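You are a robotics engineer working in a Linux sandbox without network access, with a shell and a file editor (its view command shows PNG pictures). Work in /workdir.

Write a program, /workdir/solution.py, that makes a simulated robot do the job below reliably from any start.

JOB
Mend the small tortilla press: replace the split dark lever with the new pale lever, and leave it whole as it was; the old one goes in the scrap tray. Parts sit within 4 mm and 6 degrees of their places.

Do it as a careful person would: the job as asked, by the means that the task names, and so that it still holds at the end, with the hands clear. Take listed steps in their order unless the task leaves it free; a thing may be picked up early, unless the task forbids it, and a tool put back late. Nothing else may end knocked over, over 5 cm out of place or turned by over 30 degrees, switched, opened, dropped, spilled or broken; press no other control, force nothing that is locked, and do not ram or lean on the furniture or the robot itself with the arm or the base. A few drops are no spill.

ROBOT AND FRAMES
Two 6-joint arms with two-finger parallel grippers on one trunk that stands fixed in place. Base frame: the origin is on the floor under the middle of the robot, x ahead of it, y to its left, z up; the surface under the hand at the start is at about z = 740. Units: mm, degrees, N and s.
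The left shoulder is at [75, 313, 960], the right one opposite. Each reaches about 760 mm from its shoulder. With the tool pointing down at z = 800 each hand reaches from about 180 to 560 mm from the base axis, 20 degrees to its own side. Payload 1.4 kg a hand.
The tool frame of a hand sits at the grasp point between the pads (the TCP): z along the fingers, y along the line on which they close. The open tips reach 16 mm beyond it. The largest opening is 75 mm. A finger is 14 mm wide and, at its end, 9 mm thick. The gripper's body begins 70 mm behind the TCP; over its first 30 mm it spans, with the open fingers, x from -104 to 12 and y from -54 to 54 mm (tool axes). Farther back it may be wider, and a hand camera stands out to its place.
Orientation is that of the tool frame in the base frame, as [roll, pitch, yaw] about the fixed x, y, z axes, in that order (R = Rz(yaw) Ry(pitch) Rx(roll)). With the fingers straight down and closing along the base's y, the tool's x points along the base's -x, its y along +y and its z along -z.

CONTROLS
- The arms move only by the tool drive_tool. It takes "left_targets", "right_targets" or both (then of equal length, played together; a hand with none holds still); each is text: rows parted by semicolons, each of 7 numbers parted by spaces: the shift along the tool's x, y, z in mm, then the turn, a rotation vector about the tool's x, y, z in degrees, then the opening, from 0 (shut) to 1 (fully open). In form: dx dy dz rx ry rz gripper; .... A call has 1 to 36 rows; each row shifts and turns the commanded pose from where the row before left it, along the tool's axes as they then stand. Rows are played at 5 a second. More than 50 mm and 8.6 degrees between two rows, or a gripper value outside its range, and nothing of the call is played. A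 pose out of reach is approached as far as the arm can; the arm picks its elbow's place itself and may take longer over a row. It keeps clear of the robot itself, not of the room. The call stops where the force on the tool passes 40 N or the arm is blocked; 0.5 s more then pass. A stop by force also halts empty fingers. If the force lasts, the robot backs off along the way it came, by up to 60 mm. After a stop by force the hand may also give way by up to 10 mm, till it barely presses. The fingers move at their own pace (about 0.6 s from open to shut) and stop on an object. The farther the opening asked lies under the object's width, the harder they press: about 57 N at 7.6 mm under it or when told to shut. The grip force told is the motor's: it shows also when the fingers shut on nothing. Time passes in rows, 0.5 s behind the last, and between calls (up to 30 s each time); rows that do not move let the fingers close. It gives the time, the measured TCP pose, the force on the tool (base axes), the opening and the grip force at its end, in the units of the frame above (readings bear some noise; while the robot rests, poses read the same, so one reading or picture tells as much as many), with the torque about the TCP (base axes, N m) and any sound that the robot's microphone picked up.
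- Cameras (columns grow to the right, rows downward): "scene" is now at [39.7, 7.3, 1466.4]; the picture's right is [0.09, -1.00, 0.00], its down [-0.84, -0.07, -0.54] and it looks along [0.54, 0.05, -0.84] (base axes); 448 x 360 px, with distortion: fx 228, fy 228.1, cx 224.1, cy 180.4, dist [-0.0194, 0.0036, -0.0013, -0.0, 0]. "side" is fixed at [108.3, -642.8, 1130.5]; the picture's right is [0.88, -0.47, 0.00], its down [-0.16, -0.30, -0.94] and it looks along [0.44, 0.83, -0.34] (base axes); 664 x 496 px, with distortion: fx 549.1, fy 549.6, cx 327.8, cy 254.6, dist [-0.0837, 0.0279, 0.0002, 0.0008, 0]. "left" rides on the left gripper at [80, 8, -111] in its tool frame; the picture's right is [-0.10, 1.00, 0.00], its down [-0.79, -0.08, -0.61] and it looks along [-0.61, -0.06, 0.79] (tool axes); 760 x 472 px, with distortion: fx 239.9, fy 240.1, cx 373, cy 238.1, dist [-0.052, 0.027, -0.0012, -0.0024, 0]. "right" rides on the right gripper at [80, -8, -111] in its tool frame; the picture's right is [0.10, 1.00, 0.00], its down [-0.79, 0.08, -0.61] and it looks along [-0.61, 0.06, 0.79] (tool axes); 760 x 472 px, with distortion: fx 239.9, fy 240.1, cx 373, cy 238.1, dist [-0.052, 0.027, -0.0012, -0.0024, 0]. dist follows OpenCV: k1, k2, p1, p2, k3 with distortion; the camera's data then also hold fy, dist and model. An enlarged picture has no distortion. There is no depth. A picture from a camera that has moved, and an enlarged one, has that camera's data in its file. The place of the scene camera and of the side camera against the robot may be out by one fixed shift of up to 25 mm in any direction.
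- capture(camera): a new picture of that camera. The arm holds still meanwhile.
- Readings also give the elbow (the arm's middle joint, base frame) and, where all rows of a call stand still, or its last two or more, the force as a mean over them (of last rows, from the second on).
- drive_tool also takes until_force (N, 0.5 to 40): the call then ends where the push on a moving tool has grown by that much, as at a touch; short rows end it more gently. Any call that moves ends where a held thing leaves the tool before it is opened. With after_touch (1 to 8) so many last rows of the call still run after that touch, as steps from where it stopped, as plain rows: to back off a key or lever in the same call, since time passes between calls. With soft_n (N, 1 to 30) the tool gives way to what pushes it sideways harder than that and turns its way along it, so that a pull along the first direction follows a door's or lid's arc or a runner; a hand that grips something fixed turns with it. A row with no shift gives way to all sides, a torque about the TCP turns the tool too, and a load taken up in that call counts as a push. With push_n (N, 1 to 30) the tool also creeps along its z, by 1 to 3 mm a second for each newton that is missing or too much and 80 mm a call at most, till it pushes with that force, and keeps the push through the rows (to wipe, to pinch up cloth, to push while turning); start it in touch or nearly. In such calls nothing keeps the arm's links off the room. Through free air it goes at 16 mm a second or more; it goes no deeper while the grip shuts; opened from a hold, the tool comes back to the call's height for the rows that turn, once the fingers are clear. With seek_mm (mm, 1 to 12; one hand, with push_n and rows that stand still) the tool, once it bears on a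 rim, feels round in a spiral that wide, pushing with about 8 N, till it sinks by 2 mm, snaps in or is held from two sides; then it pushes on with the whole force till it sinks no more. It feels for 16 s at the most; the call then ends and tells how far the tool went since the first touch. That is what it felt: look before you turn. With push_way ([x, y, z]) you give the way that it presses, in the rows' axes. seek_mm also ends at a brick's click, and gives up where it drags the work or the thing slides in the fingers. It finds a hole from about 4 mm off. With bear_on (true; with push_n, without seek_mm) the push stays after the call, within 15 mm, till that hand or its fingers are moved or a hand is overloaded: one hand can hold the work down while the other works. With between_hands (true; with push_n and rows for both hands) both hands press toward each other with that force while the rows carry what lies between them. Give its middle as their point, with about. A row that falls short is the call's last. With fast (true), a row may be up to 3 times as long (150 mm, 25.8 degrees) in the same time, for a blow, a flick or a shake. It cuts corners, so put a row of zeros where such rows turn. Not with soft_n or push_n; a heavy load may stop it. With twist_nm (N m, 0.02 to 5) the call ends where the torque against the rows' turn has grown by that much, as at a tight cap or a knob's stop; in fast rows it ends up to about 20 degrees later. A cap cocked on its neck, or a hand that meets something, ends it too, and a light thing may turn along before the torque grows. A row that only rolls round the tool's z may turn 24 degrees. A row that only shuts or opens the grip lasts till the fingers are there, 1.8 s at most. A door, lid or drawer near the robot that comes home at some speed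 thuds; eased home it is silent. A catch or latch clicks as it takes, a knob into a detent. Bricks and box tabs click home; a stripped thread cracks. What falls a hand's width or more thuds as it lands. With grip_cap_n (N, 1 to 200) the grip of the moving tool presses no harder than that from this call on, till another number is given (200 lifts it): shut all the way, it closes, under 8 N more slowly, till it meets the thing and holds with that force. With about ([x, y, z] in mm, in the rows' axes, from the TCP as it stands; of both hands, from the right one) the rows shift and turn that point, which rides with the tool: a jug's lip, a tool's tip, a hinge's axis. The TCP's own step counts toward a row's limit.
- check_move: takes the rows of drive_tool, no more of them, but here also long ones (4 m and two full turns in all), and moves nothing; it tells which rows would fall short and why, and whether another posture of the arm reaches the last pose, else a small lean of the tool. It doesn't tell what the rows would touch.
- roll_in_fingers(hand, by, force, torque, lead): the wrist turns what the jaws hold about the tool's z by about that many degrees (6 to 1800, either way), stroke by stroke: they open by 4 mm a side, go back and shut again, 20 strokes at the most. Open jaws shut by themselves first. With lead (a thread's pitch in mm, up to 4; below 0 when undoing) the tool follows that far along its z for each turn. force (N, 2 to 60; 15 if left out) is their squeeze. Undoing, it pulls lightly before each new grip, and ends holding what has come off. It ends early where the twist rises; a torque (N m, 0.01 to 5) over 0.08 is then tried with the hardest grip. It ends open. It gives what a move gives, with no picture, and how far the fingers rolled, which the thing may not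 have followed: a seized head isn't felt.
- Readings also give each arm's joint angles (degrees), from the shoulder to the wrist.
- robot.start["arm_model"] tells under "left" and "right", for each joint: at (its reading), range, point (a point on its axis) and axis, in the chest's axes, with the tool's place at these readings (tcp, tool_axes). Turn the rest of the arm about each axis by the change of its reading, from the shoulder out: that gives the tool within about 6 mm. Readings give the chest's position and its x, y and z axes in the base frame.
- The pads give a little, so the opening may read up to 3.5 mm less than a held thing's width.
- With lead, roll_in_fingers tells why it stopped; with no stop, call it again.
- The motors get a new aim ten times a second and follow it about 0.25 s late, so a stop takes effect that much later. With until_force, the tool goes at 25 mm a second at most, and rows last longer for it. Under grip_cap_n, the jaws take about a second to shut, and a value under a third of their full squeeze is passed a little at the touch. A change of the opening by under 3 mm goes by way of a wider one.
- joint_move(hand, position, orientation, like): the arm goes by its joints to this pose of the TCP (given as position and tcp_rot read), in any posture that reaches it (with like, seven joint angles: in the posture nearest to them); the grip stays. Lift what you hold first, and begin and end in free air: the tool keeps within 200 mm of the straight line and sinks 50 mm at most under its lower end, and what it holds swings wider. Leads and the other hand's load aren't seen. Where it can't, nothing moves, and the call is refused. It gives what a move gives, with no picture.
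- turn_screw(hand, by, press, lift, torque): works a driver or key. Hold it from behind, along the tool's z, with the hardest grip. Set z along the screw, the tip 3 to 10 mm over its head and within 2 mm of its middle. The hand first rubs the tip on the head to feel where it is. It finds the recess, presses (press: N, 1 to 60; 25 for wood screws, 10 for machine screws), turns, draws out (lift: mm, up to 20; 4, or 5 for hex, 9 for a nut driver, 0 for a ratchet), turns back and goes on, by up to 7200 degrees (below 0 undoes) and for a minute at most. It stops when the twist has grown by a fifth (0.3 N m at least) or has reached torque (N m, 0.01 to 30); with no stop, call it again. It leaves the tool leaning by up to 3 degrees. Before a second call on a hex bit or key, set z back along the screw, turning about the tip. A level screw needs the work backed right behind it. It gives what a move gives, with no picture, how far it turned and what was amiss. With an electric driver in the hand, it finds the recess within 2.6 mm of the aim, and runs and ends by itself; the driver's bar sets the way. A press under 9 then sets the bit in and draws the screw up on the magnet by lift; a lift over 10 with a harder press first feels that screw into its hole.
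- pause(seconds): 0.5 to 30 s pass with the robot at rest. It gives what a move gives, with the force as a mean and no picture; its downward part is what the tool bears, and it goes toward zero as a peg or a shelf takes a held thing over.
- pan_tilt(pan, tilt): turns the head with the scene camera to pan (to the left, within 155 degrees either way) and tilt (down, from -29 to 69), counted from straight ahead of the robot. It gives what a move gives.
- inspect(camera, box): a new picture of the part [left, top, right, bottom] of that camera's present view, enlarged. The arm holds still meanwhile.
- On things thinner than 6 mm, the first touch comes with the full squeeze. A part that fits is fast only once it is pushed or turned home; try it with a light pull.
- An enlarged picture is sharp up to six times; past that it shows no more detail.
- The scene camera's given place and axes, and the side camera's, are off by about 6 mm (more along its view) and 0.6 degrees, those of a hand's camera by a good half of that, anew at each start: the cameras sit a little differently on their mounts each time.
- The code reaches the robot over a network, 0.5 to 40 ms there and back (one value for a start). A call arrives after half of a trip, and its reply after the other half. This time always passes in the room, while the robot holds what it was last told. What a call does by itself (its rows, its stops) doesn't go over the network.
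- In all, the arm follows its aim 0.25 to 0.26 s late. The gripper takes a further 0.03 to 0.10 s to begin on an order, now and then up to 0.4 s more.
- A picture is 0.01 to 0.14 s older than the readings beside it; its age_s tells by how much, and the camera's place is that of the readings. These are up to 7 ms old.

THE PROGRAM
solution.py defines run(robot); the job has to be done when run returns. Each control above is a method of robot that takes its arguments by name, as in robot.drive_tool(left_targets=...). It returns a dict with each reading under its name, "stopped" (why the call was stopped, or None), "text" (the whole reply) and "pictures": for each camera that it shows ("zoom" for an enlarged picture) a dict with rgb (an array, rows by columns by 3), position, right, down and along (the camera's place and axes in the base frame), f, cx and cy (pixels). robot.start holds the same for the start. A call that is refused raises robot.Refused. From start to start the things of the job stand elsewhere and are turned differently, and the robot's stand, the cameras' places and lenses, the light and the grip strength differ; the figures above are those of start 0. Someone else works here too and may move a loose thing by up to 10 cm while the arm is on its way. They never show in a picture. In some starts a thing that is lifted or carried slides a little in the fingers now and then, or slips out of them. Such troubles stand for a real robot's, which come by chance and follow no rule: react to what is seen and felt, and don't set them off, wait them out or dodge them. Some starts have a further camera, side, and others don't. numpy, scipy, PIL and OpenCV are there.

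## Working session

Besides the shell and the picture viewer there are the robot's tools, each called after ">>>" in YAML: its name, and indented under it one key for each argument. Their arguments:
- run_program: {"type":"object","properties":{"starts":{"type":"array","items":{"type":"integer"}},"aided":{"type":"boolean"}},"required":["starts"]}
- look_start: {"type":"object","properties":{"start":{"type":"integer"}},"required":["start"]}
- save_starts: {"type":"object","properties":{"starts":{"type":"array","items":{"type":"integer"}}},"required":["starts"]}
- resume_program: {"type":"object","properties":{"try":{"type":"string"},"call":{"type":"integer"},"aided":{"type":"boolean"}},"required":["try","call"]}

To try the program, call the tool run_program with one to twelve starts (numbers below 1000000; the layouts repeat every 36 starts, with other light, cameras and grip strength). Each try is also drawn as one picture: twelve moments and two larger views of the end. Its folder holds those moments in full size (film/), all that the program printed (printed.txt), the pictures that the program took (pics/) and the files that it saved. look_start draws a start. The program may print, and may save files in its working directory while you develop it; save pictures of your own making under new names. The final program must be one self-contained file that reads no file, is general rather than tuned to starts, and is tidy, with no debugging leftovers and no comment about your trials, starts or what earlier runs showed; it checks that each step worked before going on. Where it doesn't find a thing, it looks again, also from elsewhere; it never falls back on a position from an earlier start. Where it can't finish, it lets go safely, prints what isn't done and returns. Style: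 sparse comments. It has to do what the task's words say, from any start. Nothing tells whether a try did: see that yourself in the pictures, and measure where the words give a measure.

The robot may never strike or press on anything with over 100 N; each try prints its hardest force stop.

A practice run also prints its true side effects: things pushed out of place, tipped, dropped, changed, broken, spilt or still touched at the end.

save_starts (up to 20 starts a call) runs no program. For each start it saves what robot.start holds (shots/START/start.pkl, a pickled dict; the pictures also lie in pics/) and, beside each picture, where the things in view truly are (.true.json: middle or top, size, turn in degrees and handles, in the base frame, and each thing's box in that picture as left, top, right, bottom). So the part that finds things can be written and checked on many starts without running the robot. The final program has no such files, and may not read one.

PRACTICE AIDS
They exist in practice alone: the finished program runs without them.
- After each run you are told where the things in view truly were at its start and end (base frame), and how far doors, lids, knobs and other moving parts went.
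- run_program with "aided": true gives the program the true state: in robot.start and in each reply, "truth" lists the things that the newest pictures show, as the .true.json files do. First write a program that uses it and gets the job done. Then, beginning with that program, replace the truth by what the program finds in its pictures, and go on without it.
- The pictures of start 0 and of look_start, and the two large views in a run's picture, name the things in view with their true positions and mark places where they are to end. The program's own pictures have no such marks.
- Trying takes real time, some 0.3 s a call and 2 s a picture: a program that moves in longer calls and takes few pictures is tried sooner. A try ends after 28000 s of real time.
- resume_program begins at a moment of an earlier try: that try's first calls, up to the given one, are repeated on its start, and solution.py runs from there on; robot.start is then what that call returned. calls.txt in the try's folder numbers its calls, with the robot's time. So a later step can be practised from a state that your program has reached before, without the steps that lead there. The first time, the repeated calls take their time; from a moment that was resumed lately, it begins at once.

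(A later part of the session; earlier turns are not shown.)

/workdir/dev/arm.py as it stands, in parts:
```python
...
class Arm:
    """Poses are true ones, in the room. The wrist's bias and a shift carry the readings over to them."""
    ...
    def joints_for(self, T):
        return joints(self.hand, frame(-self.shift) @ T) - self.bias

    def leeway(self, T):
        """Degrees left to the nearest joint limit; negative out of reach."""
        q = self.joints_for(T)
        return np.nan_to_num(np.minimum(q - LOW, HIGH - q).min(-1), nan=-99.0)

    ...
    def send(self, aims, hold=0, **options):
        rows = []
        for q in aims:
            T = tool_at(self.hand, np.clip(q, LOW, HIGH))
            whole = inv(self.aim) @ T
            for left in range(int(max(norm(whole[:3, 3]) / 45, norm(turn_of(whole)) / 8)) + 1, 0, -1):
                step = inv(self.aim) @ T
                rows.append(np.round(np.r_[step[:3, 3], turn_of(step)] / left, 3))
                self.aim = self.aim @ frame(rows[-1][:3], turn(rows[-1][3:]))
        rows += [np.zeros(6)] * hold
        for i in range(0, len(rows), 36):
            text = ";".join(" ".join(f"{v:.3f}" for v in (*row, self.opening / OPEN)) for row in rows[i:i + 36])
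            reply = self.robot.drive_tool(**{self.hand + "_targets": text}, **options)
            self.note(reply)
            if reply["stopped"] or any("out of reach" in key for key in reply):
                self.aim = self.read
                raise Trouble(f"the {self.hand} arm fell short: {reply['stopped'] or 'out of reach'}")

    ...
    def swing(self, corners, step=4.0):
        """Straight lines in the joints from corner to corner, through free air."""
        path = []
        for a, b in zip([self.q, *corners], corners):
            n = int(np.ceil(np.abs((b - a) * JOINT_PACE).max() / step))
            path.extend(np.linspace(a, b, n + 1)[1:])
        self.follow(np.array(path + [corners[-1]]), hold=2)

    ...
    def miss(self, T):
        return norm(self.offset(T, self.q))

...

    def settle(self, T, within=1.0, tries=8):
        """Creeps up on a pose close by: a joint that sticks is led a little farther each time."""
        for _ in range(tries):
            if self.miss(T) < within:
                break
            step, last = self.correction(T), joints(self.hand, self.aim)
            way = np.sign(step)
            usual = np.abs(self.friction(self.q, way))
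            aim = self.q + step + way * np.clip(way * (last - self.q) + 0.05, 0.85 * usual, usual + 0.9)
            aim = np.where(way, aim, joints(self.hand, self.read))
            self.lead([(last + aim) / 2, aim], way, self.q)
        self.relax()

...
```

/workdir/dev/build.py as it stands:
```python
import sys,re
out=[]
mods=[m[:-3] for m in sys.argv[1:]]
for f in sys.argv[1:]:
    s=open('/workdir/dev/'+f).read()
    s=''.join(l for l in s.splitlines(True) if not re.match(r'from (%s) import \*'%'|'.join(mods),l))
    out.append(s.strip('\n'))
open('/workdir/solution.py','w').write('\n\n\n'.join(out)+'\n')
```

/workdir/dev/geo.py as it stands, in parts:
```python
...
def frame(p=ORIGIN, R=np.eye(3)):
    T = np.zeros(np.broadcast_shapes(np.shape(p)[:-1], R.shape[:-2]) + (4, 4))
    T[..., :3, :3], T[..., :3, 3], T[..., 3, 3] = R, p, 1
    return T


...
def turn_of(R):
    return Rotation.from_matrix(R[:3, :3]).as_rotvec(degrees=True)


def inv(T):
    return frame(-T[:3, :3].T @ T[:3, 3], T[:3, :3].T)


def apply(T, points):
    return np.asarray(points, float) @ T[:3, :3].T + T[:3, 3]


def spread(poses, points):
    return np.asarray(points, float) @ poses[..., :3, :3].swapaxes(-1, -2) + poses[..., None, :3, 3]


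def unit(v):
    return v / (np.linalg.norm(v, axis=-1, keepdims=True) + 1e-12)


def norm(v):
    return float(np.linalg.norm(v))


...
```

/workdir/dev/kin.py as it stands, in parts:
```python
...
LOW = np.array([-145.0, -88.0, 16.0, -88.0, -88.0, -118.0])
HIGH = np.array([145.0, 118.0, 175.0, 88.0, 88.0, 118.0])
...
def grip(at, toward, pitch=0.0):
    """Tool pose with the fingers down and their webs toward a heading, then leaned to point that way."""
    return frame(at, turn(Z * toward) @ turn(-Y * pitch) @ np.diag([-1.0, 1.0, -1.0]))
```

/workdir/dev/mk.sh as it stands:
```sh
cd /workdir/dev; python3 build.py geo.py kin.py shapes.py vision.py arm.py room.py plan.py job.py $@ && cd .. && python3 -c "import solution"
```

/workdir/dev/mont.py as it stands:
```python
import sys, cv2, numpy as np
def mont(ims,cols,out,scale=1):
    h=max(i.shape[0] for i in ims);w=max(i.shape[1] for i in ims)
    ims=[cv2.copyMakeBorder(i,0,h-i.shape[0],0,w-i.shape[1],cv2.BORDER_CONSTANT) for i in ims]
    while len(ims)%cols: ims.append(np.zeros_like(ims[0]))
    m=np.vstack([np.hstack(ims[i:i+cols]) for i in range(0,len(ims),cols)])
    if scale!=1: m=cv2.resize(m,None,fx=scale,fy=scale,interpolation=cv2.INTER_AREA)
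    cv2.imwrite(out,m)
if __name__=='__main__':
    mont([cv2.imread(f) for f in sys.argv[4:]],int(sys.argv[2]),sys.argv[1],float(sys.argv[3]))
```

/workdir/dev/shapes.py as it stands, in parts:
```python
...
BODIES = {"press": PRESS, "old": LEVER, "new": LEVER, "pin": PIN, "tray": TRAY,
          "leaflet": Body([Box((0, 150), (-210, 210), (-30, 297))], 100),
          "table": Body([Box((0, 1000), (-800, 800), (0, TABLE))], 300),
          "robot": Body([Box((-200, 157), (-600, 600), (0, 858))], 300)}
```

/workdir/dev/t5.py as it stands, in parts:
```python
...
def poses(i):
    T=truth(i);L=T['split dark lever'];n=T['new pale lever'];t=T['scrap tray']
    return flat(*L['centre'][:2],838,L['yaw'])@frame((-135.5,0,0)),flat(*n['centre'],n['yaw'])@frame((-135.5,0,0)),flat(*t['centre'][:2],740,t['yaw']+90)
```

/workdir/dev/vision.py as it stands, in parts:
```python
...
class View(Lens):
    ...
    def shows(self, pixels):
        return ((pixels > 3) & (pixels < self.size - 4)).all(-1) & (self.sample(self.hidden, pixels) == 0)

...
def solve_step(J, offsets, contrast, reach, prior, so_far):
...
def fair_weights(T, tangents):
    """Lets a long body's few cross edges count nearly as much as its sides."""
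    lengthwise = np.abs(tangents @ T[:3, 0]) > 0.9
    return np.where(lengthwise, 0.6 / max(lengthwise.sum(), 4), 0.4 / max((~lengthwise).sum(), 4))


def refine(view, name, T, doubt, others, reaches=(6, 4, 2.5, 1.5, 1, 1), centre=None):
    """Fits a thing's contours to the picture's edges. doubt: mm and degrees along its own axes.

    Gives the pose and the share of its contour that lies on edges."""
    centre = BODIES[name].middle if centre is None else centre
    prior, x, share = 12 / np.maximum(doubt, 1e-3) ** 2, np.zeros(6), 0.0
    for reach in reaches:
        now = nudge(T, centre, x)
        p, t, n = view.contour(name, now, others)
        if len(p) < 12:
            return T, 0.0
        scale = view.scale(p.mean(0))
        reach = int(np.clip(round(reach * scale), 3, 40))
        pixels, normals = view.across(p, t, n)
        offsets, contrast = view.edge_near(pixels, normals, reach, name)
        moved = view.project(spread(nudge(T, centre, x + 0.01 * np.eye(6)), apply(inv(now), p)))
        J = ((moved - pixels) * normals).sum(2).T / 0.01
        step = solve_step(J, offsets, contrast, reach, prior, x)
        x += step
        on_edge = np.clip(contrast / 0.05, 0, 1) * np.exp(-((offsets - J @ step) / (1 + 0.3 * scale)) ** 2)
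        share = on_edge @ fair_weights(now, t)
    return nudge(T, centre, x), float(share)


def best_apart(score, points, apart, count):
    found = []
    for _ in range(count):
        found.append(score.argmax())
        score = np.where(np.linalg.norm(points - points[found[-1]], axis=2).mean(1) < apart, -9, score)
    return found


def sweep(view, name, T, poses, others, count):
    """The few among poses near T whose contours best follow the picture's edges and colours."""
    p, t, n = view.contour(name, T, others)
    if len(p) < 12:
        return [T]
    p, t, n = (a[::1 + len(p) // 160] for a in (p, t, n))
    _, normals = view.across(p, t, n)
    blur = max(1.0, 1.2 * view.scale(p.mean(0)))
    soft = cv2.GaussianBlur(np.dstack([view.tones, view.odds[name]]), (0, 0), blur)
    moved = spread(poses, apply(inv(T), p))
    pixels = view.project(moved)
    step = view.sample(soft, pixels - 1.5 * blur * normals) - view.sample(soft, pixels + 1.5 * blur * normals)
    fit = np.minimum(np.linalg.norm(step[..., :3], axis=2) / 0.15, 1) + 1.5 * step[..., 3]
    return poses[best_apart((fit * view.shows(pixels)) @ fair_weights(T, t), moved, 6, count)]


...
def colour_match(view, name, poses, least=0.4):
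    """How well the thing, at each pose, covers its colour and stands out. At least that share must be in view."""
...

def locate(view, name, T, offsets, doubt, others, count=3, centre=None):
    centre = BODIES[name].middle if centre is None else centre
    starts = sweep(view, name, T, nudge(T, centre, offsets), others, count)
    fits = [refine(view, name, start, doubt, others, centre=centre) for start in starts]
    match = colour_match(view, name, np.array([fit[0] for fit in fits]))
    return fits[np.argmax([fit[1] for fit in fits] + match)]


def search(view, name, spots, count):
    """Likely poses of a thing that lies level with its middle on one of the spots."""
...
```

```bash
cd /workdir/dev; python3 - <<'E'
s=open('arm.py').read()
s=s.replace('''    def settle(self, T, within=1.0, tries=8):
        """Creeps up on a pose close by: a joint that sticks is led a little farther each time."""
        for _ in range(tries):
            if self.miss(T) < within:
''','''    def settle(self, T, within=0.8, tries=12):
        """Creeps up on a pose close by: a joint that sticks is led a little farther each time."""
        for attempt in range(tries):
            if self.miss(T) < within * 1.12 ** attempt:
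''')
s=s.replace('''        """Degrees left to the nearest joint limit; negative out of reach."""
        q = self.joints_for(T)
        return np.nan_to_num(np.minimum(q - LOW, HIGH - q).min(-1), nan=-99.0)''','''        """Degrees left to the nearest joint limit, fewer for a stretched elbow; negative out of reach."""
        q = self.joints_for(T)
        return np.nan_to_num(np.minimum((q - LOW) * [1, 1, 0.6, 1, 1, 1], HIGH - q).min(-1), nan=-99.0)''')
open('arm.py','w').write(s)

s=open('vision.py').read()
s=s.replace('''    return np.where(lengthwise, 0.6 / max(lengthwise.sum(), 4), 0.4 / max((~lengthwise).sum(), 4))''',
'''    weights = np.where(lengthwise, 0.6 / max(lengthwise.sum(), 8), 0.4 / max((~lengthwise).sum(), 8))
    return weights / weights.sum()''')
s=s.replace('''    prior, x, share = 12 / np.maximum(doubt, 1e-3) ** 2, np.zeros(6), 0.0
''','''    x, share = np.zeros(6), 0.0
''')
s=s.replace('''        step = solve_step(J, offsets, contrast, reach, prior, x)
        x += step
        on_edge''','''        step = solve_step(J, offsets, contrast, reach, (12 + scale ** 2) / np.maximum(doubt, 1e-3) ** 2, x)
        x += step
        on_edge''')
s=s.replace('''    return poses[best_apart((fit * view.shows(pixels)) @ fair_weights(T, t), moved, 6, count)]''',
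'''    score = np.where(view.shows(pixels), fit, 0.6) @ fair_weights(T, t) - 2 * stray(name, T, poses)
    return poses[best_apart(score, moved, 6, count)]''')
s=s.replace('''def sweep(view''','''def stray(name, T, poses):
    """A small cost for lying away from T, which decides where the picture doesn't."""
    corners = BODIES[name].corners
    return np.linalg.norm(spread(poses, corners) - apply(T, corners), axis=2).mean(1) / 500


def sweep(view''')
s=s.replace('''    fits = [refine(view, name, start, doubt, others, centre=centre) for start in starts]
    match = colour_match(view, name, np.array([fit[0] for fit in fits]))
    return fits[np.argmax([fit[1] for fit in fits] + match)]''','''    poses, shares = map(np.array, zip(*(refine(view, name, start, doubt, others, centre=centre) for start in [T, *starts])))
    best = np.argmax(shares + colour_match(view, name, poses) - stray(name, T, poses))
    return poses[best], shares[best]''')
s=s.replace("def locate(view, name, T, offsets, doubt, others, count=3, centre=None):","def locate(view, name, T, offsets, doubt, others, count=2, centre=None):")
open('vision.py','w').write(s)
E
cat t10.py; ls ../runs/010_start11 ../runs/005_start1 ../runs/005_start1/pics | head -40
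```

```text
from vision import *
import pickle
from t5 import poses
from mont import mont
import glob
def scenes():
    for i in range(6): yield i,pickle.load(open(f'../runs/005_start{i}/log.pkl','rb'))['pics'][1]
    for i in (7,8,11,13,19,20,24,30): yield i,pickle.load(open(f'../runs/010_start{i}/log.pkl','rb'))['scene']
if __name__=='__main__':
  ims=[]
  for i,p in scenes():
    v=View(p,camera_pose(p));P,N,Tr=poses(i)
    if i>5: ims.append(p['rgb'][:,:,::-1])
    log=np.log(cv2.GaussianBlur(p['rgb'].astype(np.float32),(0,0),0.8)+3)
    c=np.dstack([log[...,0]-log[...,1],log[...,1]-log[...,2],log[...,1]])
    N2,_=locate(v,LEVER,N,grid((20,3),(20,3),0,0,0,0),[20,20,.1,.1,.1,2]);d=frame((N2-N)[:3,3])
    yel=c[...,1]>0.75*np.percentile(c[...,1],97)
    ref=np.median(c[yel],0)
    o=f'{i:2d} {d[:2,3].round()} tab {ref} lo {np.percentile(c[yel][:,2]-ref[2],2):.2f}'
    for n,T,pts in (('pale',N,[[x,0,14] for x in range(0,200,10)]),('dark',P,[[x,0,14] for x in range(0,200,10)]),('lid',P,[[x,y,-32] for x in range(40,190,10) for y in (-50,50)]),('tray',Tr,[[x,y,4] for x in range(-100,150,10) for y in (-15,15)]),('knob',P,[[0,-45,8]])):
        o+=f' {n} '+','.join('%.2f'%u for u in np.median(v.sample(c,v.project(apply(d@T,pts))),0)-[0,0,ref[2]])
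    print(o)
  mont(ims,4,'/tmp/m.png')
../runs/005_start1:
calls.txt
film
film.png
log.pkl
pics
printed.txt
solution.py

../runs/005_start1/pics:
000_left.json
000_left.png
000_right.json
000_right.png
000_scene.json
000_scene.png
000_side.json
000_side.png
005_scene.json
005_scene.png
006_zoom.json
006_zoom.png
007_zoom.json
007_zoom.png
008_zoom.json
008_zoom.png

../runs/010_start11:
calls.txt
film
film.png
log.pkl
pics
printed.txt
solution.py
```

```bash
cd /workdir/runs/016_start2; grep -n "tray\|plan\|bias" log.txt | cut -c1-140 | head -24; python3 ../../dev/mont.py /tmp/m.png 2 0.8 d001.jpg $(grep "tray" log.txt | grep -v "#1 " | head -1 | sed 's/.*#\([0-9]*\).*/\1/' | xargs printf "d%03d.jpg")
```

```text
5:   15   7   #1 tray q0.82 c0.82 d -2.5 0.7 3.3 -0.0 0.0 0.9
6:   15   7   #1 tray q0.82 c0.81 d 2.5 -0.7 3.3 0.0 -0.0 0.9
7:   15   7   #1 tray q0.82 c0.88 d 7.6 0.3 3.1 -0.0 0.0 0.9
8:   15   7   #1 tray q0.82 c0.89 d -7.6 -0.3 3.1 0.0 -0.0 0.9
9:   15   7   #1 tray q0.64 c0.68 d 3.1 -1.3 2.7 0.0 -0.0 0.9
10:   15   7   #1 tray q0.62 c0.84 d 12.7 0.1 3.8 -0.0 -0.0 0.8
21:   27  11   bias [ 0.5 -0.7 -0.5] [-15.2  -9.2  -2.4]
26:   44  16   bias [ 0.6 -1.7 -1.6] [-13.6   1.   -2.1]
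68:   88  50   plan right x 120.0 tw 180 p 24 from [391.2 188.5 837.7] -125 to [ 483.3 -258.4  758. ] -179 True
81:  120  65     #16 tray q0.58 c0.84 d 12.0 -2.9 -2.6 -0.0 -0.0 -0.8
91:  131  73   plan left x 120.0 tw 0 p 17 from [ 182.2 -155.2  754. ] -3 to [389.2 187.5 838. ] -125 True
111:  160  85   #19 tray q0.48 c0.64 d -0.1 -15.8 -0.4 0.0 0.0 2.9
112:  160  85   #19 tray q0.48 c0.63 d 0.1 15.8 -0.4 -0.0 -0.0 2.9
113:  160  85   #19 tray q0.62 c0.73 d 14.2 -0.9 3.9 -0.0 -0.0 0.7
114:  160  85   #19 tray q0.62 c0.73 d -14.2 0.9 3.9 0.0 0.0 0.7
115:  160  85   #19 tray q0.68 c0.74 d -6.0 10.9 3.4 -0.0 -0.0 -5.1
129:  160  85   plan right x 120.0 tw 180 p 30 from [ 497.6 -261.4  754. ] -179 to [ 448.5 -259.   758. ] -179 True
140:  185  98     #23 tray q0.58 c0.57 d -7.9 -0.8 -1.1 -0.0 -0.1 -0.5
150:  199 106   plan left x 120.0 tw 0 p 17 from [ 183.7 -155.2  754. ] -3 to [388.8 187.3 838. ] -125 True
183:  232 118   plan left x 120.0 tw 0 p 17 from [ 183.9 -155.2  754. ] -3 to [388.8 187.4 838. ] -125 True
217:  260 129   plan left x 120.0 tw 0 p 17 from [ 183.8 -155.2  754. ] -3 to [388.8 187.2 838. ] -125 True
```

View /tmp/m.png

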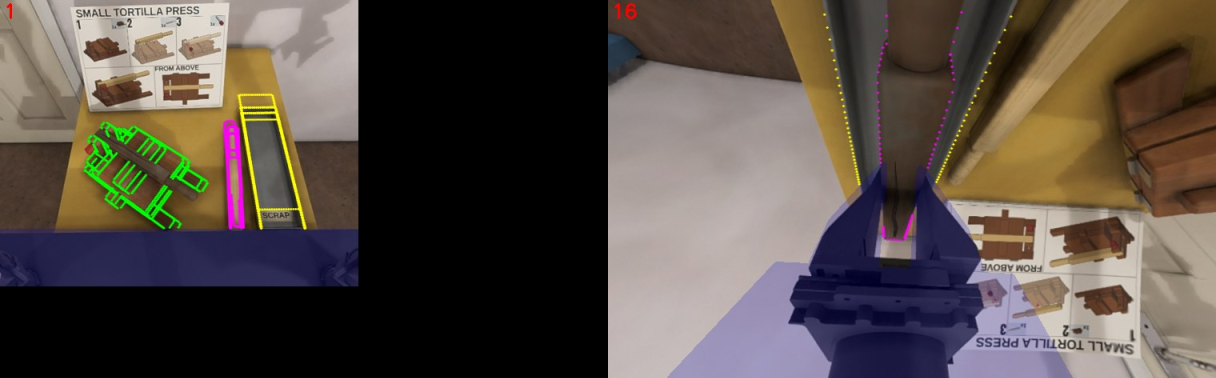

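```bash
cd /workdir/runs/016_start2; sed -n 91,104p log.txt | cut -c1-170; cd /workdir/dev; cat > e9.py <<'E'
from arm import *
def run(robot):
    L=[]
    for hand,y in (('left',-150),('left',60),('right',-150)):
        arm=Arm(robot,hand)
        for pitch,tw in ((0,0),(17,0),(30,0),(17,-40),(17,-90)):
            for z in (762,820,880):
                def ask(x):
                    T0=grip((380,y,z+20),tw,pitch);T=grip((x,y,z),tw,pitch);rows=[]
                    for a,b in ((arm.aim,T0),(T0,T)):
                        D=inv(a)@b;rows.append(' '.join('%.2f'%v for v in (*D[:3,3],*turn_of(D),0.7)))
                    return robot.check_move(**{hand+'_targets':';'.join(rows)})['text']
                L.append(f'{hand} {y} p{pitch} tw{tw} z{z} '+ask(200).replace('\n',' / '))
    open('e9.txt','w').write('\n'.join(L))
E
python3 build.py geo.py kin.py shapes.py vision.py arm.py e9.py
```

```text
  131  73   plan left x 120.0 tw 0 p 17 from [ 182.2 -155.2  754. ] -3 to [389.2 187.5 838. ] -125 True
  131  73   pick left new
  146  78     #18 new q0.38 c0.86 d 20.3 0.6 0.5 0.0 0.1 -1.3
  146  78     #18 new q0.51 c0.92 d 1.7 7.0 -6.5 -0.0 -0.0 -5.1
  146  78     #18 new q0.57 c0.82 d -19.4 -3.2 12.2 -0.0 0.0 2.1
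  146  78     #18 new q0.46 c0.93 d 7.3 13.9 -3.3 0.0 0.0 -3.9
  146  78     #18 new q0.39 c0.93 d -14.6 -0.5 -4.2 0.0 -0.0 3.6
  146  78     #18 new q0.35 c0.84 d -0.1 -8.0 -3.6 0.0 -0.0 3.7
  146  78     #18 new q0.56 c0.81 d 8.0 -9.5 12.3 -0.0 0.0 2.1
  146  78     #18 new q0.40 c0.92 d -7.8 -2.7 -0.3 0.0 -0.0 2.8
  146  78     !! pick Trouble("the pale lever isn't where it was")
  146  78 recover
  148  79   let_go left
  149  80     fingers 54.0 54.0 0.0
```

>>> run_program:
  starts: [2]

```text
start 2: the program ran to its end; ended at 1 s after 45 calls; force stops 0; side effects: none; picture: runs/021_start2/film.png
truly, at the start (base frame, mm): small tortilla press middle [336.0, 95.0, 798.0], turned -125.0 degrees; new pale lever middle [329.0, -152.0, 754.0], turned -4.0 degrees; red-knobbed pivot pin middle [398.0, 198.0, 838.0], turned -125.0 degrees; split dark lever middle [327.0, 83.0, 838.0], turned -125.0 degrees; mend tray top [362.0, -250.0, 744.0], turned -90.0 degrees; small tortilla press lid middle [339.0, 103.0, 797.0], turned to -0.0 degrees (shut 0.0, open 105.0); scrap tray middle [362.0, -250.0, 757.0], turned -90.0 degrees; leaflet middle [655.0, 66.0, 873.0], turned -88.0 degrees
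truly, at the end (base frame, mm): small tortilla press middle [336.0, 95.0, 798.0], turned -125.0 degrees; new pale lever middle [329.0, -152.0, 754.0], turned -4.0 degrees; red-knobbed pivot pin middle [398.0, 198.0, 838.0], turned -125.0 degrees; split dark lever middle [327.0, 83.0, 838.0], turned -125.0 degrees; mend tray top [362.0, -250.0, 744.0], turned -90.0 degrees; small tortilla press lid middle [339.0, 103.0, 797.0], turned to -0.0 degrees (shut 0.0, open 105.0); scrap tray middle [362.0, -250.0, 757.0], turned -90.0 degrees; leaflet middle [655.0, 66.0, 873.0], turned -88.0 degrees
truly, parts that move: small tortilla press lid turns from 0 (shut) to 105 (open) degrees: -0 at the start, -0 to -0 on the way, -0 at the end
```

```bash
cut -c1-330 /workdir/runs/021_start2/e9.txt | sed -n '1,6p;19,21p'
```

```text
left -150 p0 tw0 z762 left hand would fall short: row 1, 2 (row 1: the arm would meet the other arm; short by 203.0 mm and 1.0 degrees; no clear posture reaches the last pose from here)
left -150 p0 tw0 z820 left hand would fall short: row 1, 2 (row 1: the arm would meet the other arm; short by 210.0 mm and 1.0 degrees; no clear posture reaches the last pose from here; it does with the tool turned by [-21.0, -21.0, 0.0] degrees about the base axes)
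left -150 p0 tw0 z880 left hand would fall short: row 1, 2 (row 1: the arm would meet the other arm; short by 203.0 mm and 1.0 degrees; no clear posture reaches the last pose from here)
left -150 p17 tw0 z762 left hand would fall short: row 1, 2 (row 1: the arm would meet the other arm; short by 206.0 mm and 9.0 degrees; no clear posture reaches the last pose from here)
left -150 p17 tw0 z820 left hand would fall short: row 1, 2 (row 1: the arm would meet the other arm; short by 201.0 mm and 9.0 degrees; no clear posture reaches the last pose from here; it does with the tool turned by [-10.0, -11.0, -3.0] degrees about the base axes)
left -150 p17 tw0 z880 left hand would fall short: row 1, 2 (row 1: the arm would meet the other arm; short by 198.0 mm and 10.0 degrees; no clear posture reaches the last pose from here; it does with the tool turned by [-20.0, -21.0, -6.0] degrees about the base axes)
left 60 p17 tw0 z762 left hand would fall short: row 2 (row 2: the arm would meet the robot's body; short by 96.0 mm and 0.0 degrees; no clear posture reaches the last pose from here; it does with the tool turned by [0.0, 15.0, 0.0] degrees about the base axes)
left 60 p17 tw0 z820 every row is in reach
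left 60 p17 tw0 z880 left hand would fall short: row 2 (row 2: the arm would meet the other arm; short by 79.0 mm and 0.0 degrees; another posture of the arm reaches the last pose)
```

```bash
cd /workdir/dev; cat > e9.py <<'E'
from arm import *
import re
def run(robot):
    L=[]
    arms={h:Arm(robot,h) for h in ('left','right')}
    for h,side in (('left',1),('right',-1)): arms[h].swing([arms[h].joints_for(grip((250, side * 480, 980), side * 43, 20))])
    for hand,y in (('left',-120),('left',60),('left',230),('right',-150),('right',-260)):
        arm=arms[hand]
        for pitch,tw in ((0,0),(17,0),(30,0),(17,-40),(17,-90),(17,90)):
            o=f'{hand} {y} p{pitch} tw{tw}'
            for z in (762,782,802,822):
                T0=grip((380,y,z+20),tw,pitch);T=grip((170,y,z),tw,pitch);rows=[]
                for a,b in ((arm.aim,T0),(T0,T)):
                    D=inv(a)@b;rows.append(' '.join('%.2f'%v for v in (*D[:3,3],*turn_of(D),0.7)))
                t=robot.check_move(**{hand+'_targets':';'.join(rows)})['text']
                m=re.search(r'row (\d): (.*?); short by ([\d.]+)',t)
                if not m: o+=' | ok';continue
                c=apply(frame(unit(T0[:3,3]-T[:3,3])*float(m[3]))@T,[84,0,-117])
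                o+=f" | {m[1]} {m[2][-9:]} x{170+float(m[3]):.0f} cam {c[0]:.0f},{c[2]:.0f}"
            L.append(o)
    open('e9.txt','w').write('\n'.join(L))
E
python3 build.py geo.py kin.py shapes.py vision.py arm.py e9.py
```

```text
(no output)
```

>>> run_program:
  starts: [2]

```text
start 2: the program ran to its end; ended at 16 s after 122 calls; force stops 0; side effects: none; picture: runs/022_start2/film.png
truly, at the start (base frame, mm): small tortilla press middle [336.0, 95.0, 798.0], turned -125.0 degrees; new pale lever middle [329.0, -152.0, 754.0], turned -4.0 degrees; red-knobbed pivot pin middle [398.0, 198.0, 838.0], turned -125.0 degrees; split dark lever middle [327.0, 83.0, 838.0], turned -125.0 degrees; mend tray top [362.0, -250.0, 744.0], turned -90.0 degrees; small tortilla press lid middle [339.0, 103.0, 797.0], turned to -0.0 degrees (shut 0.0, open 105.0); scrap tray middle [362.0, -250.0, 757.0], turned -90.0 degrees; leaflet middle [655.0, 66.0, 873.0], turned -88.0 degrees
truly, at the end (base frame, mm): small tortilla press middle [336.0, 95.0, 798.0], turned -125.0 degrees; new pale lever middle [329.0, -152.0, 754.0], turned -4.0 degrees; red-knobbed pivot pin middle [398.0, 198.0, 838.0], turned -125.0 degrees; split dark lever middle [327.0, 83.0, 838.0], turned -125.0 degrees; mend tray top [362.0, -250.0, 744.0], turned -90.0 degrees; scrap tray middle [362.0, -250.0, 757.0], turned -90.0 degrees; small tortilla press lid middle [339.0, 103.0, 797.0], turned to -0.0 degrees (shut 0.0, open 105.0)
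truly, parts that move: small tortilla press lid turns from 0 (shut) to 105 (open) degrees: -0 at the start, -0 to -0 on the way, -0 at the end
```

```bash
cat /workdir/runs/022_start2/e9.txt
```

```text
left -120 p0 tw0 | 1 s posture x197 cam 113,882 | 1 s posture x201 cam 117,902 | 1 shoulder) x203 cam 119,922 | 1 shoulder) x208 cam 124,943
left -120 p17 tw0 | 2 ot's body x293 cam 178,861 | 2 ot's body x196 cam 81,872 | 2 ot's body x190 cam 75,891 | 2 ot's body x183 cam 68,911
left -120 p30 tw0 | 2 ot's body x315 cam 183,835 | 2 ot's body x314 cam 182,855 | 2 ot's body x273 cam 141,871 | 2 ot's body x192 cam 61,883
left -120 p17 tw-40 | 2 ot's body x265 cam 177,858 | 2 ot's body x226 cam 138,875 | 2 ot's body x223 cam 135,894 | 2 ot's body x218 cam 130,914
left -120 p17 tw-90 | 2 ot's body x228 cam 228,855 | 2 ot's body x228 cam 228,875 | 2 ot's body x228 cam 228,895 | 2 ot's body x225 cam 225,915
left -120 p17 tw90 | 1 shoulder) x369 cam 368,868 | 1 shoulder) x370 cam 369,888 | 1 shoulder) x368 cam 367,908 | 1 shoulder) x367 cam 366,928
left 60 p0 tw0 | 2 ot's body x177 cam 93,880 | ok | ok | ok
left 60 p17 tw0 | 2 ot's body x294 cam 179,861 | 2 ot's body x195 cam 80,872 | 2 ot's body x189 cam 74,891 | 2 ot's body x183 cam 68,911
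left 60 p30 tw0 | 2 ot's body x315 cam 183,835 | 2 ot's body x315 cam 183,855 | 2 ot's body x283 cam 151,872 | 2 ot's body x193 cam 62,884
left 60 p17 tw-40 | 2 ot's body x266 cam 178,858 | 2 ot's body x224 cam 136,874 | 2 ot's body x221 cam 133,894 | 2 ot's body x216 cam 128,914
left 60 p17 tw-90 | 2 ot's body x228 cam 228,855 | 2 ot's body x228 cam 228,875 | 2 ot's body x228 cam 228,895 | 2 ot's body x225 cam 225,915
left 60 p17 tw90 | 1 shoulder) x230 cam 230,855 | 1 shoulder) x229 cam 229,875 | 1 shoulder) x228 cam 228,895 | 1 shoulder) x228 cam 228,915
left 230 p0 tw0 | 2 ot's body x196 cam 112,881 | 2 ot's body x183 cam 99,900 | 2 ot's body x175 cam 91,919 | 2 ot's body x200 cam 116,942
left 230 p17 tw0 | 2 ot's body x295 cam 180,861 | 2 ot's body x235 cam 120,875 | 2 ot's body x224 cam 109,894 | 2 ot's body x200 cam 85,912
left 230 p30 tw0 | 2 ot's body x315 cam 183,835 | 2 ot's body x315 cam 183,855 | 2 ot's body x290 cam 158,873 | 2 ot's body x247 cam 115,889
left 230 p17 tw-40 | 2 ot's body x266 cam 178,858 | 2 ot's body x224 cam 136,874 | 2 ot's body x223 cam 135,894 | 2 ot's body x216 cam 128,914
left 230 p17 tw-90 | 2 ot's body x228 cam 228,855 | 2 ot's body x228 cam 228,875 | 2 ot's body x228 cam 228,895 | 2 ot's body x225 cam 225,915
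left 230 p17 tw90 | 2 ot's body x228 cam 228,855 | 2 ot's body x228 cam 228,875 | 2 ot's body x228 cam 228,895 | 2 ot's body x225 cam 225,915
right -150 p0 tw0 | 2 ot's body x177 cam 93,880 | ok | ok | ok
right -150 p17 tw0 | 2 ot's body x294 cam 179,861 | 2 ot's body x198 cam 83,872 | 2 ot's body x190 cam 75,891 | 2 ot's body x183 cam 68,911
right -150 p30 tw0 | 2 ot's body x315 cam 183,835 | 2 ot's body x315 cam 183,855 | 2 ot's body x287 cam 155,872 | 2 ot's body x193 cam 62,884
right -150 p17 tw-40 | 2 ot's body x274 cam 186,859 | 2 ot's body x225 cam 137,875 | 2 ot's body x223 cam 135,894 | 2 ot's body x218 cam 130,914
right -150 p17 tw-90 | 2 shoulder) x361 cam 360,867 | 2 shoulder) x361 cam 360,887 | 2 shoulder) x361 cam 360,907 | 2 shoulder) x361 cam 360,927
right -150 p17 tw90 | 2 ot's body x228 cam 228,855 | 2 ot's body x228 cam 228,875 | 2 ot's body x228 cam 228,895 | 2 ot's body x225 cam 225,915
right -260 p0 tw0 | 2 ot's body x203 cam 119,882 | 2 ot's body x192 cam 108,901 | 2 ot's body x216 cam 132,923 | 2 ot's body x223 cam 139,944
right -260 p17 tw0 | 2 ot's body x295 cam 180,861 | 2 ot's body x237 cam 122,876 | 2 ot's body x231 cam 116,895 | 2 ot's body x241 cam 126,916
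right -260 p30 tw0 | 2 ot's body x315 cam 183,835 | 2 ot's body x315 cam 183,855 | 2 ot's body x290 cam 158,873 | 2 ot's body x252 cam 120,889
right -260 p17 tw-40 | 2 ot's body x274 cam 186,859 | 2 ot's body x225 cam 137,875 | 2 ot's body x223 cam 135,894 | 2 ot's body x216 cam 128,914
right -260 p17 tw-90 | 2 ot's body x228 cam 228,855 | 2 ot's body x228 cam 228,875 | 2 ot's body x228 cam 228,895 | 2 ot's body x225 cam 225,915
right -260 p17 tw90 | 2 ot's body x228 cam 228,855 | 2 ot's body x228 cam 228,875 | 2 ot's body x228 cam 228,895 | 2 ot's body x225 cam 225,915
```

View /workdir/runs/016_start2/d018.jpg

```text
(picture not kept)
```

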